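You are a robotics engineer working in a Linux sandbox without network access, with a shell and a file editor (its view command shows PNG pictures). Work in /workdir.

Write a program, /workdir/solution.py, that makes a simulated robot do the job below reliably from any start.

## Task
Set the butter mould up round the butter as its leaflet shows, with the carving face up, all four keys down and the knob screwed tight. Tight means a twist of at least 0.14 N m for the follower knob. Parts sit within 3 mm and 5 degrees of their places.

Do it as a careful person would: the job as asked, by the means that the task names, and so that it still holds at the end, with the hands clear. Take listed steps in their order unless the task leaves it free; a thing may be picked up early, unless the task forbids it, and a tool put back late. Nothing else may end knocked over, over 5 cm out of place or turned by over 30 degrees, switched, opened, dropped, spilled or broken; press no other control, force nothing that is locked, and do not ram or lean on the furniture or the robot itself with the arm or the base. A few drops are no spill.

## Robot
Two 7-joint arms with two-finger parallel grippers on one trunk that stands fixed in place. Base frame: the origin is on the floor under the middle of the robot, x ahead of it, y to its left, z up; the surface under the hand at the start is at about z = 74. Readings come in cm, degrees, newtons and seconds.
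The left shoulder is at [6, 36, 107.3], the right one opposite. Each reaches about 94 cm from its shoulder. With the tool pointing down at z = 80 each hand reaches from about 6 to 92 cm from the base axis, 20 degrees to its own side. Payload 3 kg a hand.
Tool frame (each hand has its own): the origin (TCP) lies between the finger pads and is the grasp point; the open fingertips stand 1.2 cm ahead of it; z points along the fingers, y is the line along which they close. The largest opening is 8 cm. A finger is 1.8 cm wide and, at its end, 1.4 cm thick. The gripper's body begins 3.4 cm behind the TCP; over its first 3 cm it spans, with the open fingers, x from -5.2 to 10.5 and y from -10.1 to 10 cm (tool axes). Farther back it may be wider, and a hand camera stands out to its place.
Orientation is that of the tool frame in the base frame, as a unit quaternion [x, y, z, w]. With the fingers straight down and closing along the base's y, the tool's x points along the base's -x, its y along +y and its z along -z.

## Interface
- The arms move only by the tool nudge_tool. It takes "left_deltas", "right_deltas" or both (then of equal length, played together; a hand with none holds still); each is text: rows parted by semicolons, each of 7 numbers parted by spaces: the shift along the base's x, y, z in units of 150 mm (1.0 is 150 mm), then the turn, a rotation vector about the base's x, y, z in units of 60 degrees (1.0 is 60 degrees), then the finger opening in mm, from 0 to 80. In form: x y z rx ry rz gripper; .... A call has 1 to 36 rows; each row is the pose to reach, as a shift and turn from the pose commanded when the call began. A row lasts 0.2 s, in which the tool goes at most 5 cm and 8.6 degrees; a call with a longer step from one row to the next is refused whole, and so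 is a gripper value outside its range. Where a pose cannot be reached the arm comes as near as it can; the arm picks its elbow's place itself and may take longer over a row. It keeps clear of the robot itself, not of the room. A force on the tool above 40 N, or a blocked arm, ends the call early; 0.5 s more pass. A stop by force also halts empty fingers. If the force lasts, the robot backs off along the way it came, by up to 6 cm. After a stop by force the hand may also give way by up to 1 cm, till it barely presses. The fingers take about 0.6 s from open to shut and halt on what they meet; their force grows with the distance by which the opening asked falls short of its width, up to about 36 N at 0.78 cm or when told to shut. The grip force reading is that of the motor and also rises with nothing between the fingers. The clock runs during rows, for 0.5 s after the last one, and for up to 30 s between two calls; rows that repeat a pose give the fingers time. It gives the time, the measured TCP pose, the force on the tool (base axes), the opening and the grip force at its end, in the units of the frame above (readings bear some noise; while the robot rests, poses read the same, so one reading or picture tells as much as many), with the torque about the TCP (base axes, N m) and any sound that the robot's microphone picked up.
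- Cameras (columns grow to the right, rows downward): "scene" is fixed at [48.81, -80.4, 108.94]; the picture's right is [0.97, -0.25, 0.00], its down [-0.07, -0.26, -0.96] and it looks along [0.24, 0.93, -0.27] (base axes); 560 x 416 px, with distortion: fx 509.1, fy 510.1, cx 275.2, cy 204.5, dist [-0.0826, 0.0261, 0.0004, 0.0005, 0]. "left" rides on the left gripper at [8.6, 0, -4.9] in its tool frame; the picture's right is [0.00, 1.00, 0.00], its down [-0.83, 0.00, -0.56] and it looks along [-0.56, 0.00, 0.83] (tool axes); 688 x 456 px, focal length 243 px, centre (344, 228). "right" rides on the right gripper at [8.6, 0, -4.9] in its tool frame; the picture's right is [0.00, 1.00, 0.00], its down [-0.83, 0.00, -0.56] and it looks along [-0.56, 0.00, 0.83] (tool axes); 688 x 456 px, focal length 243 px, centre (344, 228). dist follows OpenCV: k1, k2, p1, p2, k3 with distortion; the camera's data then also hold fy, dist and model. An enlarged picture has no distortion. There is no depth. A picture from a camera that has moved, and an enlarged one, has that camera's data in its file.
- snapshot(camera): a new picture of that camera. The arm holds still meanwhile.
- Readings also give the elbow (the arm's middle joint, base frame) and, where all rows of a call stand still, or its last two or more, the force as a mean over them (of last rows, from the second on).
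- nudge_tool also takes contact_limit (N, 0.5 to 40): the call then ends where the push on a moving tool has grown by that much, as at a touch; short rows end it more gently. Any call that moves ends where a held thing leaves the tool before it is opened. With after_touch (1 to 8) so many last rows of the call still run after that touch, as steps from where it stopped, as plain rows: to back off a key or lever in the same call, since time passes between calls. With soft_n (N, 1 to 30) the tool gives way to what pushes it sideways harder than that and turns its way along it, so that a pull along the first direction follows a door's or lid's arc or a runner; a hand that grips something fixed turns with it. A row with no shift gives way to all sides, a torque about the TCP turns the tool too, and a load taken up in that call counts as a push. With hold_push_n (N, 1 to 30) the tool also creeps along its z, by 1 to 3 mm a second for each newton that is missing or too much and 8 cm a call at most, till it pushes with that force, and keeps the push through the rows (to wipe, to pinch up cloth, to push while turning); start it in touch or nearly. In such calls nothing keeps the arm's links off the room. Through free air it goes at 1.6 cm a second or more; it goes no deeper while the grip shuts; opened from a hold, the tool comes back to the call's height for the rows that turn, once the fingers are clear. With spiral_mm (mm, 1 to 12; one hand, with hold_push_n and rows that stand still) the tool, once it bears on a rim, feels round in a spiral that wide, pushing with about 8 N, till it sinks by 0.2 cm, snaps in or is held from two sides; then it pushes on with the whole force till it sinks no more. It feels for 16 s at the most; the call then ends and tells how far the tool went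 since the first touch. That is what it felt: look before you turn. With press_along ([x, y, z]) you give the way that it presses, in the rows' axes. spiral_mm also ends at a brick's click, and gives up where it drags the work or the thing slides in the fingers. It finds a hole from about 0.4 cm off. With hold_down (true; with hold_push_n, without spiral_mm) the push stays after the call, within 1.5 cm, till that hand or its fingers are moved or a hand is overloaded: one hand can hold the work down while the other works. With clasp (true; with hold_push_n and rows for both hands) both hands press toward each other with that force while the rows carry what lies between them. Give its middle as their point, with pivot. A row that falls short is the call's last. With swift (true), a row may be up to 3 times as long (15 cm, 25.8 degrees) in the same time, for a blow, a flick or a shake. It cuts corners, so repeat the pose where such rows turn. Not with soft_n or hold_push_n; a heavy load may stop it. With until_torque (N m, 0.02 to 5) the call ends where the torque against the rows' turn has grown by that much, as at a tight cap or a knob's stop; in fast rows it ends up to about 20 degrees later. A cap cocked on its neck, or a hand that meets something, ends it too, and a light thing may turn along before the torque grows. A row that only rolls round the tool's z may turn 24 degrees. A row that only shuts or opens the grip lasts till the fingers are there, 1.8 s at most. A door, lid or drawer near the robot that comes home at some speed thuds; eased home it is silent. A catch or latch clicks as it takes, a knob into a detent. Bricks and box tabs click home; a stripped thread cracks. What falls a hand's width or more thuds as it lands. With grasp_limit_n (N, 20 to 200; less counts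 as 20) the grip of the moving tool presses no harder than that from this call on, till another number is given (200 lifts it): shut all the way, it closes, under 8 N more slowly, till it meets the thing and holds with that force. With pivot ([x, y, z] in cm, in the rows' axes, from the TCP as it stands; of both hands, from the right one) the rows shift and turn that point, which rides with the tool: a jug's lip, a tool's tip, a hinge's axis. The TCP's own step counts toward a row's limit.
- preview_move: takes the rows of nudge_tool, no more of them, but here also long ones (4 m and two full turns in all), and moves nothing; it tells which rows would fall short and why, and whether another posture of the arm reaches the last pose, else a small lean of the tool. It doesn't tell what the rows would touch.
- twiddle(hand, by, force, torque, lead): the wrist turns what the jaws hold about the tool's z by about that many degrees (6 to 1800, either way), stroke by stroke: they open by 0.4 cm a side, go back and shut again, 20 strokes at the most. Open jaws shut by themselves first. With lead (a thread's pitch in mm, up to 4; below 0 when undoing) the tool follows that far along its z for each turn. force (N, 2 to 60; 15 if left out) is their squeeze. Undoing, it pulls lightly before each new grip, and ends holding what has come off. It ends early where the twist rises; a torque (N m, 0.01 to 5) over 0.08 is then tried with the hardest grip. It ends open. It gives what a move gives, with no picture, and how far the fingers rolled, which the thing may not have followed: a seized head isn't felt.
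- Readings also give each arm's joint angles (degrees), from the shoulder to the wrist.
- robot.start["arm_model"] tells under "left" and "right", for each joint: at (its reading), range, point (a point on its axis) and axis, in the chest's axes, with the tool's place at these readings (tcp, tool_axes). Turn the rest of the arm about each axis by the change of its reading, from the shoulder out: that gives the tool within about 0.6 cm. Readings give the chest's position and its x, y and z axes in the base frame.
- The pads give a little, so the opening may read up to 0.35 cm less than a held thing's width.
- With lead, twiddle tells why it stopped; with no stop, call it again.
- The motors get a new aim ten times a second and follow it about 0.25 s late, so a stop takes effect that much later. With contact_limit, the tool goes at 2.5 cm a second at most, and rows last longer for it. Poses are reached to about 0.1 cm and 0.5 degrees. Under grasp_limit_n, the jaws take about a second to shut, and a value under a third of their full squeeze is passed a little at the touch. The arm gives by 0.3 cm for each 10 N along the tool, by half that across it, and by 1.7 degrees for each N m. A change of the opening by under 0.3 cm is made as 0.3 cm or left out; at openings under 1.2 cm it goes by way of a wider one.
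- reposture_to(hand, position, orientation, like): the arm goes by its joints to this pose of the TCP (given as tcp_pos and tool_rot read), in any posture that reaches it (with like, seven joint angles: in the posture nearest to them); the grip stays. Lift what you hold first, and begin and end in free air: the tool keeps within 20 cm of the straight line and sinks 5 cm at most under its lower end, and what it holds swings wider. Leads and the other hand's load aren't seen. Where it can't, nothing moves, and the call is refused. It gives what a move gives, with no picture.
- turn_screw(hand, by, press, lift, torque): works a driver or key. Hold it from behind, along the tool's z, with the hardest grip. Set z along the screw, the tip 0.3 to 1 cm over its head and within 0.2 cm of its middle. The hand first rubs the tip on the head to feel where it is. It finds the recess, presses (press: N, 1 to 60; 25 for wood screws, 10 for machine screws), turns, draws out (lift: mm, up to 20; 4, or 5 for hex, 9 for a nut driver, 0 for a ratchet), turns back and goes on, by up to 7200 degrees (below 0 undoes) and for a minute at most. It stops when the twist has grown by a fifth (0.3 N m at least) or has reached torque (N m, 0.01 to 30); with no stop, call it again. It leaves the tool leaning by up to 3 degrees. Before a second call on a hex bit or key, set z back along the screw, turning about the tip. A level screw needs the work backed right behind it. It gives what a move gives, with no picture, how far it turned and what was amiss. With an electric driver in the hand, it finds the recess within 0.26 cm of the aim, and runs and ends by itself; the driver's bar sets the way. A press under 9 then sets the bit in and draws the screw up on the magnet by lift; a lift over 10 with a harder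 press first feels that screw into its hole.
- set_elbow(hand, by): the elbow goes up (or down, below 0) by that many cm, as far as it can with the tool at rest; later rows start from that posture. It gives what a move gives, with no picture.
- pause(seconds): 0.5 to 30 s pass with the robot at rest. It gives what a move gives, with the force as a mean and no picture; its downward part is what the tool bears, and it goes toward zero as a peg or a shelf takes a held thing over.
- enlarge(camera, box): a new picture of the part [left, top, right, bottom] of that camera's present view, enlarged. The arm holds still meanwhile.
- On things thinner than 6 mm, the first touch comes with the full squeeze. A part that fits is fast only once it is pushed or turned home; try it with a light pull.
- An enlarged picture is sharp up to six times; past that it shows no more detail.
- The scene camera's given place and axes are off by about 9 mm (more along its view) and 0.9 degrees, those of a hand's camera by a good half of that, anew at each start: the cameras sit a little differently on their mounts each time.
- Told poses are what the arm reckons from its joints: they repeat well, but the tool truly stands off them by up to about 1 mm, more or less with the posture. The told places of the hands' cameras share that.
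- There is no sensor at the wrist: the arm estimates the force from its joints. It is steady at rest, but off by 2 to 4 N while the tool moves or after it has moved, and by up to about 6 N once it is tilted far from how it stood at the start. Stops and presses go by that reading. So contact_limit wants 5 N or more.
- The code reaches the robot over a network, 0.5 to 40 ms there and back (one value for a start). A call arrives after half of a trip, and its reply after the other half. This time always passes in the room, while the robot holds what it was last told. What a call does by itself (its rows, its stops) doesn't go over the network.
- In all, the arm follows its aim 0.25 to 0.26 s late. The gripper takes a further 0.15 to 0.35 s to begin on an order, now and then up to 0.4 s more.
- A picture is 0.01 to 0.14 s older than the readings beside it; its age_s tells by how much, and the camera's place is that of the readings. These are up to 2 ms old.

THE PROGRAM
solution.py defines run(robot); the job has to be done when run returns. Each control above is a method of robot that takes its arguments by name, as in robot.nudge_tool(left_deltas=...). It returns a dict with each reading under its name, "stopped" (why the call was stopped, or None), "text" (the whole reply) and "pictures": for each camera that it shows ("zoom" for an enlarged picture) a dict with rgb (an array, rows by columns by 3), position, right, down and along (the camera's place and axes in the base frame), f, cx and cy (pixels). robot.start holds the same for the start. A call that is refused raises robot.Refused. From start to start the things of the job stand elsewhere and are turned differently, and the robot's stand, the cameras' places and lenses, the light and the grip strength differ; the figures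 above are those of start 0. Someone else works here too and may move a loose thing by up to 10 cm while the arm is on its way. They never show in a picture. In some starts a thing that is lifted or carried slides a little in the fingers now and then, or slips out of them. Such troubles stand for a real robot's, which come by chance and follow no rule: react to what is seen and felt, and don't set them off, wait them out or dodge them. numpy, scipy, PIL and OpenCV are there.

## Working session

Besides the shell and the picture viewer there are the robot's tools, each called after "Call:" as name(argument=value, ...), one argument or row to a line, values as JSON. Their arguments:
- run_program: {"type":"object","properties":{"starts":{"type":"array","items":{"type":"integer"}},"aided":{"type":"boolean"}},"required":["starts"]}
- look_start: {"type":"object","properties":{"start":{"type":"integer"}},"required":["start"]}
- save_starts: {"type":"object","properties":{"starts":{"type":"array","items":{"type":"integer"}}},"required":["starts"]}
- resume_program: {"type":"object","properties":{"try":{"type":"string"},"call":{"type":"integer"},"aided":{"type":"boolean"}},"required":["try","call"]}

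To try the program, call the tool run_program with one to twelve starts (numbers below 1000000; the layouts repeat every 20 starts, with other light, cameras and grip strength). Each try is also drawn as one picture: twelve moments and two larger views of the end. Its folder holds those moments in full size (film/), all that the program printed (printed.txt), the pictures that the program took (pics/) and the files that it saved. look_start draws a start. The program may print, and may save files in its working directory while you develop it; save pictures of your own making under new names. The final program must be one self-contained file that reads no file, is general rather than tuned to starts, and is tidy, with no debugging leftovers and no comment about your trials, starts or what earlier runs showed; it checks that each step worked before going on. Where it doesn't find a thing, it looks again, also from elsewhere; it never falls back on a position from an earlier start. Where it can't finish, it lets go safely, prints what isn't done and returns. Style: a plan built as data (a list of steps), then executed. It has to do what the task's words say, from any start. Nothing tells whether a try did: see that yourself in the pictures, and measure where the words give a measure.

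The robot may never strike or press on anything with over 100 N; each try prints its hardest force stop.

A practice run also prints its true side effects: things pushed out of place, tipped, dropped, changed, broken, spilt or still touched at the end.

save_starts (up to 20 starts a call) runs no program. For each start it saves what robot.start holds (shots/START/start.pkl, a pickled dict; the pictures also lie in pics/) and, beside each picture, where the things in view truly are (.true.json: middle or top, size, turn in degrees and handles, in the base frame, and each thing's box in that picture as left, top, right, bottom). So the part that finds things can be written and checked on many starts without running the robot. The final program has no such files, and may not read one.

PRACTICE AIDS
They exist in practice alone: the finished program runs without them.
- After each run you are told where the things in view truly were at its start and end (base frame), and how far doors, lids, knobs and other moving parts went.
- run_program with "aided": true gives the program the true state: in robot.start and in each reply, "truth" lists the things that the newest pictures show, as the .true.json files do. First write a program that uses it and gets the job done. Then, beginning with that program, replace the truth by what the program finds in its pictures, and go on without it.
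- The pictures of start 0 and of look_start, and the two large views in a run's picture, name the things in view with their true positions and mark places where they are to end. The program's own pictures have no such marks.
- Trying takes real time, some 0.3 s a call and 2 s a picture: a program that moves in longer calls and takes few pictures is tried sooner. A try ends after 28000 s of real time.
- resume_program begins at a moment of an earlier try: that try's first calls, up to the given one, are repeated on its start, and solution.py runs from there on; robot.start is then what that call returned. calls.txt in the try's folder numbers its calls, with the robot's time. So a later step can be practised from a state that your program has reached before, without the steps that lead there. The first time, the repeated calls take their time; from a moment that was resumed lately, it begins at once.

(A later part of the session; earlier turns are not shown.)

```bash
cd /workdir; pgrep -af cover.py; grep -hvE "FIT|PASS" v/cov[12].txt | head -40; wc -l src/*.py; cat dev/mk.sh
```

```text
10742 sh -c python3 dev/cover.py 1 > v/cov1.txt; python3 dev/cover.py 2 > v/cov2.txt
0 0 end 0 [63.6 35.6 76.7] tilt 90 LAY roll 0 7s
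1 0 end 1 [64.5 11.1 77.4] tilt 78 LAY roll 0 11s
0 0 end 0 [65.2 32.6 79.5] tilt 28 LAY roll 0 9s
2 0 plate 0 [ 70.3 -21.4  75.7] tilt 0 LAY roll 0 7s
4 0 side 0 [47.   4.5 74.7] tilt 90  ([-3.  3.] lean0)  ([-4.  0.] lean0) DRAG  79s
6 0 key 1 [77.7 10.1 74.4] tilt 90 LAY roll 0 6s
7 0 key 3 [63.1 20.6 76.2] tilt 90 LAY roll 0 10s
16 1 key 0 [71.6 15.2 76.9] tilt 90 LAY roll 0 8s
17 1 key 3 [73.3 10.2 75.7] tilt 103  ([7. 0.] lean0) DRAG  40s
21 2 end 1 [63.5 12.2 77.2] tilt 60 LAY roll -4 14s
26 2 key 0 [73.9 23.9 76.2] tilt 90 LAY roll 0 8s
27 2 key 1 [65.7 13.3 74.4] tilt 90 NONE  11s
34 3 side 0 [72.4 14.  76.5] tilt 90  ([-3. -6.] lean0) DRAG  68s
36 3 key 1 [69.7 13.2 76.2] tilt 90 LAY roll 0 13s
37 3 key 3 [65.4 16.8 76.2] tilt 90 LAY roll 0 13s
  226 src/a_geom.py
  174 src/b_parts.py
  353 src/c_vision.py
  223 src/d_arm.py
  263 src/e_grasp.py
  202 src/f_bench.py
  444 src/g_job.py
   38 src/h_run.py
 1923 total
#!/bin/bash
# usage: dev/mk.sh 'a-d' extra.py...   builds solution.py
cd /workdir; r=$1; shift
cat src/[$r]_*.py "$@" > solution.py
python3 -m py_compile solution.py && wc -l solution.py
```

```bash
cd /workdir; cat src/f_bench.py
```

```text
# ---------------------------------------------------------------- keeping track of things

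SURE = 0.68
WORK_AREA = np.array([66.0, 0.0, TABLE])


class Bench:
    """The two hands, and all that is known of the things on the table."""

    def __init__(self, robot):
        readings = dict(robot.start)
        self.hands = [Hand(robot, name, readings) for name in ("left", "right")]
        self.things = []

    def other(self, hand):
        return self.hands[hand is self.hands[0]]

    def all(self, kind):
        return [t for t in self.things if t.kind == kind]

    def besides(self, thing):
        return [t for t in self.things if t is not thing and t not in thing.riders]

    def carrier(self, part):
        return next((t for t in self.things if part in t.riders), None)

    def loosen(self, part):
        if self.carrier(part):
            self.carrier(part).riders.remove(part)

    # ------------------------------------------------ getting about

    def travel(self, hand, T):
        """Goes to T by way of a level above everything on the table, with the other hand out of the way."""
        self.park(self.other(hand))
        self.cross(hand, T)

    def cross(self, hand, T):
        tops = [apply(t.T, t.shape.corners)[:, 2].max() for t in self.things if t.kind != "leaflet" and t is not hand.held]
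        hang = max(P[2, 3] - lowest(hand.bodies(P)) for P in [hand.aim] + hand.way(hand.aim, T))
        level = max(tops + [TABLE + 10]) + 2.0 + hang
        start, end = [shifted(P, max(0.0, level - P[2, 3]) * Z) for P in (hand.aim, T)]
        hand.go(start, end, pace=3.0 if hand.held else 4.0)
        if end[2, 3] > T[2, 3] and hand.feel(T):
            raise Trouble(f"the {hand.name} hand met something on its way down")

    def park(self, hand):
        if not hand.is_parked:
            self.cross(hand, hand.parking)

    def view(self, hand, *things):
        points = np.vstack([t.centre + corners(*[t.shape.radius * 0.7 + 1.5] * 3) for t in things]) if things else None
        return hand.view(self.other(hand), points)

    def look_at(self, point, distance, turn=0, slant=22, hand=None):
        """Brings a camera to where it sees the point, turned that far from the line from its shoulder."""
        hand = hand or min(self.hands, key=lambda h: (h.held is not None, size(point - h.shoulder)))
        out = (point - hand.shoulder) * [1, 1, 0]
        heading = np.degrees(np.arctan2(out[1], out[0])) - turn * hand.side
        changes = itertools.product(range(-16, 60, 2), (0, 6, 12, 18), (0, 30, -30, 60))
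        tools = (viewpoint(point - short * unit(out), distance, heading - more * hand.side, slant - steeper)
                 for short, steeper, more in sorted(changes, key=lambda change: np.abs(change) @ [1, 0.5, 0.2]))
        tool = next((T for T in tools if hand.reaches(T, 2.0)), None)
        if tool is None:
            raise Trouble("no camera can be brought there")
        hand.open_if_empty()
        self.travel(hand, tool)
        return hand

    # ------------------------------------------------ finding

    def overviews(self, turn=0):
        views = []
        for hand in self.hands:
            hand.open_if_empty()
            self.cross(hand, viewpoint(WORK_AREA + 27 * hand.side * Y, 46, -turn * hand.side, 10 if turn == 0 else 22))
        for hand in self.hands:
            views.append(self.view(hand))
        return views

    def best_in(self, views, model, others, middle=None, reach=(32, 36), any_way_up=False):
        """The thing like the model that agrees best with all the views, and how sure it is."""
        found = []
        for view in views[:4]:
            around = middle if middle is not None else np.r_[WORK_AREA[0] + 28 * (model.kind == "leaflet"), 0.6 * view.eye[1]]
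            results = search(view, model, around, reach, others, any_way_up)[:4 if any_way_up else 2]
            if model.kind == "rack" and not model.riders:
                results = [(settle([view], rack, others), rack) for _, bare in results for rack in filled_racks(bare)]
            found += results
        found.sort(key=lambda result: -result[0])
        if len(views) > 1 and views[0].mount.known:
            found = [(settle(views, thing, others), thing) for _, thing in found[:8 if any_way_up else 5]]
        return max(found, key=lambda result: result[0], default=(0.0, None))

    def find(self, kinds, views=()):
        """Adds a thing of each kind to what is known, looking from other sides while one is missing; returns the last views."""
        for turn in (0, 40, -40, 0):
            views = views or self.overviews(turn)
            for kind in kinds:
                if not self.all(kind):
                    sureness, thing = self.best_in(views, Thing(kind, np.eye(4)), self.things)
                    if sureness > (0.55 if kind in FITTINGS else SURE):
                        self.things += [thing] + thing.riders
                    elif kind == "rack":
                        break
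            missing = [kind for kind in kinds if not self.all(kind) and kind not in ("board", "leaflet")]
            if not missing:
                return views
            views = ()
        raise Trouble("not found: " + ", ".join(missing))

    def survey(self):
        """Works out how the hands' cameras truly sit, and finds everything."""
        self.things = []
        overviews = self.find(["rack", "sole", "board"])
        views = [self.calibrate(hand, overview) for hand, overview in zip(self.hands, overviews)]
        views = [view for pair in zip(*views) for view in pair]
        self.things = [t for t in self.things if t.kind != "board" or settle(views, t, self.things) > 0.6]
        self.find(["board", "plate", "butter", "follower", "knob", "leaflet"], views)

    def calibrate(self, hand, overview):
        sole, views = self.all("sole")[0], [overview]
        for _ in range(3):
            for turn, slant in ((0, 25), (80, 30), (170, 12)):
                views.append(self.view(self.look_at(sole.centre, 27, turn, slant, hand)))
            priors = {t: on_table(t, 1.0) for t in self.things if t.kind in FITTINGS[:3]}
            fit(views, priors, self.things, (1.2, 0.8) + COARSE, calibrate=True)
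            if all(share_found(*fit([v], {t: Prior(t.T, 1e-3, 1e-3) for t in priors}, self.things, (0.1,)).values()) > 0.55
                   for v in views[-3:]):
                hand.mount.known = True
                return views
            hand.mount.error, hand.mount.known, views = np.zeros(6), False, []
            for thing in priors:
                self.relocate(thing)
        raise Trouble(f"the {hand.name} camera's pictures do not agree")

    def confirm(self, view, thing, earlier=()):
        """Refits a thing near where it was, along with earlier views of it; returns whether it is still there."""
        carrier = self.carrier(thing) or thing
        before = {t: t.T for t in [carrier] + carrier.riders}
        prior = on_table(carrier, 0.5) if carrier.kind in FITTINGS else Prior(carrier.T, 0.5, 4.0)
        support = fit([view], {carrier: prior}, self.things, (0.5, 0.3) + FINE[1:])
        there = share_found(*support.values()) > 0.55 and (thing is carrier or support[thing][0] > 0.45 * support[thing][1])
        if not there or earlier:
            there = there and (not earlier or size(step_between(before[carrier], carrier.T) / np.repeat([0.5, 5.0], 3)) < 1)
            for t, T in before.items():
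                t.T = T
        if there and earlier:
            fit([view] + list(earlier), {carrier: prior}, self.things)
        return there

    def examine(self, thing, turns=(0, 90)):
        """Looks closely at a thing from two sides; returns those views if it is there."""
        views = [self.view(self.look_at(thing.centre, 16 + thing.shape.radius, turn, 28), thing) for turn in turns]
        before = thing.T
        if refine(views, thing, self.things) > SURE:
            return views
        thing.move_to(before)
        return None

    def likely_spots(self, thing):
        """Yields places where a lost thing may be, with a side to look from: where it was, and what overviews suggest."""
        for turn, overview_turn in ((0, 0), (60, 40)):
            yield thing.centre, turn
            found = self.best_in(self.overviews(overview_turn), thing, self.besides(thing))[1]
            if found:
                yield found.centre, turn

    def relocate(self, thing):
        """Looks for a thing that is not where it was; returns close views of it."""
        carrier = self.carrier(thing)
        if carrier:
            self.relocate(carrier)
            if self.confirm(self.view(self.look_at(thing.centre, 24), thing), thing):
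                return []
            self.loosen(thing)
        others, last = self.besides(thing), thing.T
        for spot, turn in self.likely_spots(thing):
            views = [self.view(self.look_at(np.r_[spot[:2], TABLE], 22 + thing.shape.radius, turn + more, 12)) for more in (0, 90)]
            sureness, found = self.best_in(views, thing, others, spot, (16, 16))
            if sureness < 0.78 and thing.kind not in FITTINGS:
                askew = self.best_in(views, thing, others, spot, (16, 16), any_way_up=True)
                sureness, found = askew if askew[0] > sureness + 0.02 else (sureness, found)
            if sureness > 0.5:
                thing.move_to(turned_like(found.T, last))
                views = self.examine(thing, (turn, turn + 90))
                if views:
                    return views
                thing.move_to(last)
        raise Trouble(f"the {thing.kind} cannot be found")


def filled_racks(bare):
    """The rack with its parts in their slots, both ways round."""
    for S in HALF_TURN:
        rack = Thing("rack", bare.T @ S)
        for kind, slots in RACK_SLOTS.items():
            for slot in slots:
                rack.carry(Thing(kind, rack.T @ slot), slot)
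        yield rack
```

```bash
cd /workdir; cat src/g_job.py src/h_run.py
```

```text
# ---------------------------------------------------------------- the job

# The stations through which each part goes home, as shifts from its place; y counts outward.
STATIONS = {"end": [(0, 0, 4.0), (0, 0, 1.5), (0, 0, -0.12)],
            "plate": [(0, 0, 9.0), (0, 0, 7.2), (0, 0, 0.8), (0, 0, -0.08)],
            "butter": [(0, 0, 7.5), (0, 0, 1.0), (0, 0, 0)],
            "side": [(0, 4.8, 8.0), (0, 4.8, 1.0), (0, 4.2, 0.08), (0, -0.1, 0.08)],
            "key": [(0, 0, 6.0), (0, 0, 3.3), (0, 0, -0.15)],
            "follower": [(0, 0, 4.0), (0, 0, 1.8), (0, 0, -0.05)],
            "knob": [(0, 0, 3.3), (0, 0, 1.4), (0, 0, 0.2)]}
COVERED_BY = {"plate": ("butter", 0), "butter": ("follower", 0)}
REACH = 78.5
DRAG_PRESS_N = 9
KNOB_TORQUE_NM = 0.22


class Job(Bench):
    def __init__(self, robot):
        super().__init__(robot)
        self.robot, self.fitted, self.done = robot, {}, set()
        self.strength, self.out_of_grasp = 30.0, collections.Counter()

    @property
    def sole(self):
        return self.all("sole")[0]

    def target(self, kind, number):
        place = PLACES[kind][number]
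        stations = [np.multiply(shift, (1, np.sign(place[1, 3]), 1)) for shift in STATIONS[kind]]
        base = {"knob": ("follower", 0), "key": ("end", number // 2)}.get(kind)
        if base:
            return Target(self.fitted[base], inv(PLACES[base[0]][base[1]]) @ place, stations)
        return Target(self.sole, place, stations)

    # ------------------------------------------------ the sole

    def overreach(self, T):
        """How far the farthest place on a sole at T lies beyond easy reach of the hand that serves it."""
        left, right = self.hands
        spots = [(left, p) for p in apply(T, np.r_[corners(7.9, 4.9, 0), corners(0, 8.5, 0)])] + [(right, T[:3, 3])]
        return max(size((p - hand.shoulder)[:2]) for hand, p in spots) - REACH

    def free_slide(self, obstacles):
        """The shortest slide of the sole into reach that keeps it off the obstacles, or None."""
        sole, options = self.sole, []
        room = min(0.6, clearance(bodies([sole]), obstacles) - 0.1)
        for direction in circle(1, 0, 72):
            slides = [d * direction for d in np.arange(1.0, 32.0)]
            ends = [i for i, slide in enumerate(slides) if self.overreach(shifted(sole.T, slide)) < -0.7]
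            if ends:
                gaps = [clearance([(sole.shape, shifted(sole.T, slide))], obstacles, 4.0) for slide in slides[ends[0]::-2]]
                if min(gaps) > room:
                    options.append((ends[0] - 2 * gaps[0], slides[ends[0]]))
        return min(options, key=lambda option: option[0])[1] if options else None

    def bring_sole_near(self):
        """Slides the sole over the table, with two fingertips in its recess, until all its places are in reach."""
        sole = self.sole
        for _ in range(4):
            if self.overreach(sole.T) < 0.5:
                return
            slide = self.free_slide(bodies(self.besides(sole)))
            if slide is None:
                slide = self.free_slide(bodies([t for t in self.besides(sole) if t.kind in FITTINGS]))
            if slide is None:
                raise Trouble("the sole is out of reach and hemmed in")
            way = slide @ sole.T[:3, :3]
            by_wall = way / max(abs(way[0]) / 4.3, abs(way[1]) / 1.9)
            presses = [(hand, pose(by_wall + 3.75 * Z, rot(Z, yaw) @ DOWN @ rot(Y, pitch)))
                       for pitch in (0, -15, 15, -30, 30) for yaw in (90, -90)
                       for hand in sorted(self.hands, key=lambda h: size(sole.p - h.shoulder))]
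            hand, press = next(((h, P) for h, P in presses if h.reaches(sole.T @ P) and h.reaches(shifted(sole.T @ P, slide))), (None, None))
            if hand is None:
                raise Trouble("the sole is out of reach")
            hand.opening = 5.0
            self.travel(hand, shifted(sole.T @ press, 10 * Z))
            if self.confirm(self.view(hand), sole):
                hand.feel(shifted(sole.T @ press, 1.5 * Z), shifted(sole.T @ press, -0.1 * Z))
                pressed = shifted(hand.aim, -0.3 * Z)
                hand.follow(hand.route((pressed, shifted(pressed, slide + 0.6 * unit(slide))), 0.5))
                sole.move_to(shifted(sole.T, (hand.tool - sole.T @ press)[:3, 3] * [1, 1, 0] - 0.5 * unit(slide)))
                hand.go(shifted(hand.aim, 14 * Z))
                if settle([self.view(hand)], sole, self.things) > SURE:
                    continue
            self.relocate(sole)
        raise Trouble("the sole does not slide into reach")

    # ------------------------------------------------ picking up

    def choose_pick(self, part, target):
        obstacles = bodies(self.besides(part))
        if part.kind == "knob":
            level = square_to(np.cross(Z, part.T[:3, 2]) + 0.05 * part.T[:3, 0], part.T[:3, 2])
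            part.T = pose(part.p, np.c_[level, np.cross(part.T[:3, 2], level), part.T[:3, 2]])
        fitting, others = list(grasps(part.kind, True)), list(grasps(part.kind, False))
        options = [picks(self.hands, part, obstacles, fitting, lambda hand, grasp: target.turned_for(hand, part, grasp, obstacles)),
                   picks(self.hands, part, obstacles, others, lambda hand, grasp: handover(hand, grasp, self.other(hand), part, target, obstacles)),
                   picks(self.hands, part, obstacles, fitting + others, lambda hand, grasp: True)]
        if tilt_of(part.T) < 30 and part.kind in ("plate", "butter", "follower"):
            del options[1]
        return next(itertools.chain(*options), (None, None))

    def draw_nearer(self, part):
        """Hooks the fingertips behind a part that is hard to reach and slides it in; returns whether that could be tried."""
        for hand, opening, tools in hooks(self.hands, part, self.besides(part)):
            hand.opening = opening
            self.travel(hand, backed(tools[0], APPROACH + 2))
            if hand.reach_in(tools[0]):
                hand.feel(*tools[1:], pace=0.3)
                part.T = shifted(part.T, (hand.tool - tools[0])[:3, 3] * [1, 1, 0.5])
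                hand.feel(shifted(hand.aim, 0.8 * unit((tools[0] - tools[-1])[:3, 3] * [1, 1, 0])))
            hand.feel(backed(hand.aim, APPROACH))
            return True
        return False

    def drag(self, part):
        """Presses on a part that cannot be grasped and slides it to where it has room; returns whether that could be tried."""
        for hand, tool, slide in drags(self.hands, part, self.besides(part)):
            hand.opening = 0.0
            self.travel(hand, backed(tool, APPROACH))
            hand.feel(backed(tool, 1.0), shifted(tool, -0.6 * Z), limit=5, pace=0.3)
            hand.follow([hand.aim] * 4 + hand.route((shifted(hand.aim, slide),), 0.3), hold_push_n=DRAG_PRESS_N, press_along=[0, 0, -1])
            part.T, hand.aim = shifted(part.T, (hand.tool - tool)[:3, 3] * [1, 1, 0]), hand.tool
            hand.feel(backed(hand.aim, APPROACH))
            return True
        return False

    def come_over(self, part, target):
        """Brings a hand to just short of the part, looking at it on the way; returns the hand and its grasp."""
        views = [] if self.carrier(part) else self.examine(part) or self.relocate(part)
        for attempt in range(8):
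            hand, grasp = self.choose_pick(part, target)
            awkward = not grasp or part.kind == "butter" and abs(grasp.roll) > 4
            if awkward and not self.carrier(part) and (self.draw_nearer if part.kind == "butter" else self.drag)(part):
                views = self.examine(part) or self.relocate(part)
                continue
            if not grasp:
                self.out_of_grasp[part] += 1
                raise Trouble(f"the {part.kind} lies where no hand can take it")
            hand.opening = grasp.opening
            self.travel(hand, shifted(backed(grasp.tool(part.T), APPROACH), 7 * Z))
            if self.confirm(self.view(hand, part), part, views):
                if hand.feel(backed(grasp.tool(part.T), APPROACH)):
                    raise Trouble(f"something is in the way to the {part.kind}")
                if self.confirm(self.view(hand, part), part, views):
                    if hand.reaches(grasp.tool(part.T), -0.3) and opening_for(grasp, part.T, part, bodies(self.besides(part)), 0.0):
                        return hand, grasp
                    continue
            if attempt > 1 and self.carrier(part):
                self.loosen(part)
                views = self.examine(part) or self.relocate(part)
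            else:
                views = self.relocate(part)
        raise Trouble(f"no grasp on the {part.kind} holds up")

    def close_on(self, hand, part, grasp):
        """Goes in, shuts the fingers and checks that the part is between them."""
        tool = grasp.tool(part.T)
        if not hand.reach_in(backed(tool, 2.5), tool):
            raise Trouble(f"the fingers met something at the {part.kind}")
        if part.kind == "butter":
            hand.grip_gently(grasp.width, self.strength)
            if grasp.width > 5:
                part.shape = butter_shape(min(grasp.width, hand.gap + 0.1 + hand.grip_force / 40))
        elif grasp.roll:
            hand.grip(0, grasp_limit_n=20)
        else:
            hand.grip(0, grasp_limit_n=200)
            self.strength = hand.grip_force
        if not grasp.width - (0.9 if part.kind == "butter" else 0.45) < hand.gap < max(grasp.width, grasp.span) + 0.25:
            raise Trouble(f"the fingers missed the {part.kind}")
        self.loosen(part)
        hand.held, hand.hold, hand.width = part, inv(hand.tool) @ part.T, grasp.width

    def pick(self, part, target):
        hand, grasp = self.come_over(part, target)
        self.close_on(hand, part, grasp)
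        drawn_out = shifted(hand.aim, target.way_out(part))
        if hand.feel(drawn_out, shifted(drawn_out, 2.0 * Z), limit=18):
            raise Trouble(f"the {part.kind} does not come free")
        if grasp.roll and part.kind != "butter":
            hand.grip(0, grasp_limit_n=200)
        hand.go(shifted(hand.aim, 6.0 * Z), pace=2.0)
        slanted = hand.gap > grasp.width + 0.05 or not grasp.roll
        self.measure_hold(hand, self.view(hand, part), [inv(grasp.T)] + [hand.hold] * slanted)
        return hand

    def measure_hold(self, hand, view, guesses=()):
        """Sees how the part lies in the fingers, which it may have slid in or left."""
        if hand.has_lost_hold:
            raise Trouble(f"the {hand.held.kind} has slipped out")
        part, others, tool, results = Thing(hand.held.kind, hand.held.T), self.besides(hand.held), hand.tool, []
        if part.kind == "butter" and hand.width > 5:
            part.shape = butter_shape(hand.gap + hand.grip_force / 100)
        if part.shape.weights[view.edge_points(part, others)].sum() < 25:
            return
        guesses = list(guesses) or [hand.hold]
        slid = [pose((x, 0, z), rot(Y, pitch)) @ guesses[0]
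                for pitch in (0, -15, 15, -30, 30) for x, z in ((0, 0.6), (-0.8, 0), (0.8, 0))]
        shifts, turns = (0.05 if part.kind == "side" else 0.4, 0.15, 0.4), (8.0 if part.kind == "butter" else 1.5, 6.0, 2.0)
        for holds, tolerances in ((guesses, FINE), (slid, COARSE[1:])):
            for hold in holds:
                part.T = tool @ hold
                prior = Prior(part.T, shifts, turns, tool[:3, :3])
                results.append((share_found(fit([view], {part: prior}, others, tolerances)[part]), part.T))
            share, T = max(results, key=lambda result: result[0])
            if share > 0.6:
                break
        if share < 0.35:
            raise Trouble(f"the {part.kind} cannot be made out in the fingers")
        hand.held.T, hand.hold = T, inv(tool) @ T

    def pass_on(self, giver, target):
        """Hands the part over, so that the other hand holds it as it has to be fitted; returns that hand, or None."""
        part, taker = giver.held, self.other(giver)
        given = Grasp(inv(giver.hold), giver.width, 0)
        plan = handover(giver, given, taker, part, target, bodies(self.besides(part)))
        if not plan:
            return None
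        taken, meeting = plan
        self.travel(giver, meeting @ given.T)
        taker.opening = taken.opening
        self.cross(taker, backed(taken.tool(part.T), 10))
        self.measure_hold(giver, self.view(giver, part))
        if taker.feel(backed(taken.tool(part.T), APPROACH)) or not self.confirm(self.view(taker, part), part):
            raise Trouble(f"the {part.kind} is not where the {taker.name} hand expects it")
        giver.hold = inv(giver.tool) @ part.T
        self.close_on(taker, part, taken)
        giver.held = None
        giver.grip(giver.width + 1.0)
        giver.feel(backed(giver.aim, 4.0))
        giver.go(backed(giver.aim, 10.0))
        self.park(giver)
        self.measure_hold(taker, self.view(taker, part), [inv(taken.T)])
        return taker

    def put_down(self, hand):
        """Lays the held part on a free spot of the table."""
        spot = spot_for(hand, hand.held, hand.hold, bodies(self.besides(hand.held)))
        if spot is None:
            raise Trouble(f"there is no room to lay the {hand.held.kind} down")
        tool = spot @ inv(hand.hold)
        self.travel(hand, shifted(tool, 1.5 * Z))
        hand.feel(shifted(tool, -0.3 * Z), limit=5, pace=0.15)
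        self.let_go(hand)

    # ------------------------------------------------ fitting

    def measure(self, hand):
        """Sees the held part and the mould in one picture, where enough of them shows."""
        view = self.view(hand, hand.held) if hand.held.shape.radius < 4 else self.view(hand)
        self.measure_hold(hand, view)
        in_sight = sum(t.shape.weights[view.edge_points(t, self.things)].sum() for t in [self.sole] + self.sole.riders) > 100
        if in_sight and not self.confirm(view, self.sole):
            raise Trouble("the mould is not where it was")

    def advance(self, hand, target, here, there):
        """Takes the held part to the next station; where it lands on a rim it is drawn back and tried a little aside."""
        inward = unit(there - here)
        across = np.cross(X, inward)
        gently = dict(limit=6 if hand.held.kind in ("butter", "knob") else 9, pace=0.25 if there is target.stations[-1] else 0.5)
        near_enough = 0.4 if there is not target.stations[-1] else 0.8 if hand.held.kind == "key" else 0.16
        for aside in (0 * X, 0 * X, 0.12 * across, -0.12 * across, 0.12 * X, -0.12 * X):
            hand.feel(*[target.pose(shift + aside) @ inv(hand.hold) for shift in (here, there)], **gently)
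            self.measure(hand)
            reached = apply(inv(target.base.T), hand.held.p) - target.place[:3, 3]
            if min(there @ inward, 0) - reached @ inward < near_enough:
                return
            hand.feel(target.pose(here) @ inv(hand.hold), limit=15)
            self.measure(hand)
        raise Trouble(f"the {hand.held.kind} does not go home")

    def go_through(self, hand, target, stations):
        """Takes the held part from station to station, correcting at each; in trouble it is drawn back to the last one."""
        for here, there in zip(stations, stations[1:]):
            try:
                self.advance(hand, target, here, there)
            except Trouble:
                if not hand.has_lost_hold:
                    hand.feel(target.pose(target.stations[-2] if there is target.stations[-1] else here) @ inv(hand.hold), limit=15)
                raise

    def bring_in(self, part, target, stations):
        """Fetches the part and takes it through the stations; returns the hand and the target as it suits the hand."""
        hand, turned = self.take(part, target)
        self.travel(hand, turned.pose(stations[0]) @ inv(hand.hold))
        self.measure(hand)
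        self.go_through(hand, turned, stations)
        return hand, turned

    def screw_down(self, hand, target):
        """Sets the knob on the follower's stud and turns it until the twist has risen to that of a tight knob."""
        hand.feel(*[target.pose(shift) @ inv(hand.hold) for shift in target.stations[-2:]], limit=5, pace=0.12)
        hand.held, lean = None, lean_and_yaw(hand.aim)[0]
        on_head = apply(target.pose(), (0, 0, 3.45))
        for _ in range(12):
            reply = self.robot.twiddle(hand=hand.name, by=450, force=20, torque=KNOB_TORQUE_NM, lead=1.3)
            stopped = hand.take_in(reply)["stopped"]
            hand.aim, hand.opening = hand.tool, hand.gap
            if stopped and "torque asked for" in stopped:
                return
            hand.feel(tool_at(on_head, lean_and_yaw(hand.aim)[1], lean))
        raise Trouble("the knob does not come tight")

    def let_go(self, hand):
        hand.held = None
        hand.grip(max(hand.opening, hand.width + 0.9))
        hand.feel(backed(hand.aim, 2.5))
        hand.go(shifted(hand.aim, 4.0 * Z))

    def misfit(self, views, part, target, start=None):
        """How far a part is seen to lie from its place; a turn, or edges that are missing, count as a distance."""
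        goal = target.pose()
        part.T = goal if start is None else start
        support = fit(views, {part: Prior(part.T, (0.3, 0.3, 0.005 if part.kind == "butter" else 0.3), 2.0)}, self.things)[part]
        middle = size(part.centre - apply(goal, part.shape.centre))
        return max(middle, 0.06 * size(step_between(goal, part.T)[3:]), 0.6 - 0.7 * share_found(support))

    def take(self, part, target):
        """Gets the part into a hand that can fit it; returns that hand and the target as it suits the hand."""
        for hand in self.hands:
            if hand.held and hand.held is not part:
                self.put_down(hand)
        hand = next((hand for hand in self.hands if hand.held), None)
        for _ in range(5):
            hand = hand or self.pick(part, target)
            turned = target.turned_for(hand, part, Grasp(inv(hand.hold), hand.width, 0), bodies(self.besides(part)), -0.2)
            if turned and hand.hold[2, 2] < (-0.99 if part.kind == "knob" else -0.7):
                return hand, turned
            hand = self.pass_on(hand, target) or self.put_down(hand)
        raise Trouble(f"the {part.kind} cannot be brought to its place")

    def fit_part(self, kind, number):
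        part, target = self.next_part(kind), self.target(kind, number)
        for allowed in (0.17, 0.22, 0.27) if kind == "butter" else (0.27,):
            hand, turned = self.bring_in(part, target, target.stations[:-1] if kind == "knob" else target.stations)
            if kind == "knob":
                self.screw_down(hand, turned)
            self.let_go(hand)
            view = self.view(hand, part)
            self.confirm(view, self.sole)
            if self.misfit([view], part, target) < allowed or self.misfit(self.look_over(), part, target) < allowed:
                return self.count_as_fitted(part, number)
        raise Trouble(f"the {kind} is not in its place")

    def hang_on_tenons(self, kind, number):
        """Stands a side on the sole with the tenons half through its slots."""
        side, target = self.next_part(kind), self.target(kind, number)
        hand, _ = self.bring_in(side, target, target.stations[:-1] + [target.midway])
        self.let_go(hand)
        side.T = turned_like(side.T, target.pose())
        self.sole.carry(side, shifted(target.place, target.midway * Y))

    def slide_home(self, kind, number):
        """Slides a side home by its top edge, so that the inner finger passes over the butter."""
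        side, target = self.next_part(kind), self.target(kind, number)
        self.done.discard(("hang_on_tenons", kind, number))
        for allowed in (0.0, 0.15, 0.2, 0.27):
            if self.misfit(self.look_over(), side, target, side.T) < allowed:
                self.done.add(("hang_on_tenons", kind, number))
                return self.count_as_fitted(side, number)
            self.sole.carry(side, inv(self.sole.T) @ side.T)
            options = [(hand, grasp) for grasp in top_edge_grasps() for hand in self.hands
                       if all(hand.reaches(grasp.tool(T)) for T in (side.T, shifted(side.T, 8 * Z), target.pose()))]
            if not options:
                raise Trouble("the side is out of reach")
            hand, grasp = options[0]
            hand.opening = grasp.width + 1.2
            self.travel(hand, backed(grasp.tool(side.T), 4.0))
            if not self.confirm(self.view(hand), side):
                raise Trouble("the side does not stand on its tenons")
            self.close_on(hand, side, grasp)
            self.go_through(hand, target, [target.midway, target.stations[-1]])
            self.let_go(hand)
            self.sole.carry(side, target.place)
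        raise Trouble("the side is not in its place")

    def count_as_fitted(self, part, number):
        self.sole.carry(part, PLACES[part.kind][number])
        self.fitted[part.kind, number] = part

    def next_part(self, kind):
        """A part of that kind that is not fitted yet: one that has left the rack first, unless no hand could take it."""
        spare = [t for t in self.all(kind) if t not in self.fitted.values()]
        return min(spare, key=lambda t: (t not in self.sole.riders, self.out_of_grasp[t], self.carrier(t) is not None))

    # ------------------------------------------------ checking and recovering

    def look_over(self):
        return self.examine(self.sole) or self.relocate(self.sole)

    def seems_off(self, views, kind, number):
        part, target = self.fitted[kind, number], Target(self.sole, PLACES[kind][number], [])
        twin = part.copy_at(target.pose())
        in_sight = sum(twin.shape.weights[view.edge_points(twin, self.besides(part))].sum() for view in views) > 50
        before, off = part.T, in_sight and self.misfit(views, part, target) > 0.4
        part.T = before
        return off

    def inspect(self):
        """Looks the mould over; a part that is plainly off its place, seen from all sides, has to be fitted again."""
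        views = self.look_over()
        suspects = [place for place in self.fitted if COVERED_BY.get(place[0]) not in self.fitted and self.seems_off(views, *place)]
        views = suspects and self.examine(self.sole, (45, 135)) or views
        for place in suspects:
            if self.seems_off(views, *place):
                self.loosen(self.fitted.pop(place))
                self.done = {step for step in self.done if step[1:] != place}

    def withdraw(self, hand):
        """Brings a hand out of whatever it was at and up to its parking place."""
        if hand.held and hand.has_lost_hold:
            lost, hand.held = hand.held, None
            lost.T = resting(lost.shape, lost.T[:3, :3], np.r_[lost.centre[:2], TABLE])
        hand.aim = hand.tool
        if not hand.held and not hand.is_parked:
            hand.grip(max(hand.opening, min(hand.gap + 1.1, 8.0)) if hand.opening < hand.gap else hand.opening)
            hand.feel(backed(hand.aim, 3.0), limit=15)
        try:
            self.park(hand)
        except Trouble:
            hand.feel(shifted(hand.aim, 6.0 * Z), limit=15)
            hand.unwind()

    def recover(self):
        for hand in sorted(self.hands, key=lambda hand: hand.held is not None):
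            self.withdraw(hand)
        if ("survey",) in self.done:
            self.inspect()
            if self.overreach(self.sole.T) > 0.5 and ("plate", 0) not in self.fitted:
                self.done.discard(("bring_sole_near",))

    def stand_clear(self):
        """Lays down whatever is still held, and parks both hands."""
        for hand in self.hands:
            with contextlib.suppress(Trouble, self.robot.Refused):
                self.withdraw(hand)
        for hand in self.hands:
            with contextlib.suppress(Trouble, self.robot.Refused):
                if hand.held:
                    self.put_down(hand)
                    self.park(hand)


PLAN = [("survey",), ("bring_sole_near",),
        ("fit_part", "end", 0), ("fit_part", "end", 1),
        ("fit_part", "plate", 0),
        ("fit_part", "butter", 0),
        ("hang_on_tenons", "side", 0), ("slide_home", "side", 0),
        ("hang_on_tenons", "side", 1), ("slide_home", "side", 1),
        ("fit_part", "key", 0), ("fit_part", "key", 1), ("fit_part", "key", 2), ("fit_part", "key", 3),
        ("fit_part", "follower", 0),
        ("fit_part", "knob", 0),
        ("inspect",)]
ATTEMPTS = 5


def words_for(step):
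    return " ".join(str(word) for word in step).replace("_", " ")


def run(robot):
    """Always does the first step of the plan that is not done, so that a step that came undone is taken up again."""
    job, attempts, troubled = Job(robot), collections.Counter(), False
    while (left := [step for step in PLAN if step not in job.done]) and attempts[left[0]] < ATTEMPTS:
        step = left[0]
        try:
            if troubled:
                job.recover()
                troubled = False
            else:
                attempts[step] += 1
                getattr(job, step[0])(*step[1:])
                job.done.add(step)
        except (Trouble, robot.Refused) as trouble:
            print(f"{words_for(step)}: {trouble}")
            attempts[step] += troubled
            troubled = True
    job.stand_clear()
    print("Not done: " + "; ".join(map(words_for, left)) if left else "The mould is set up.")
```

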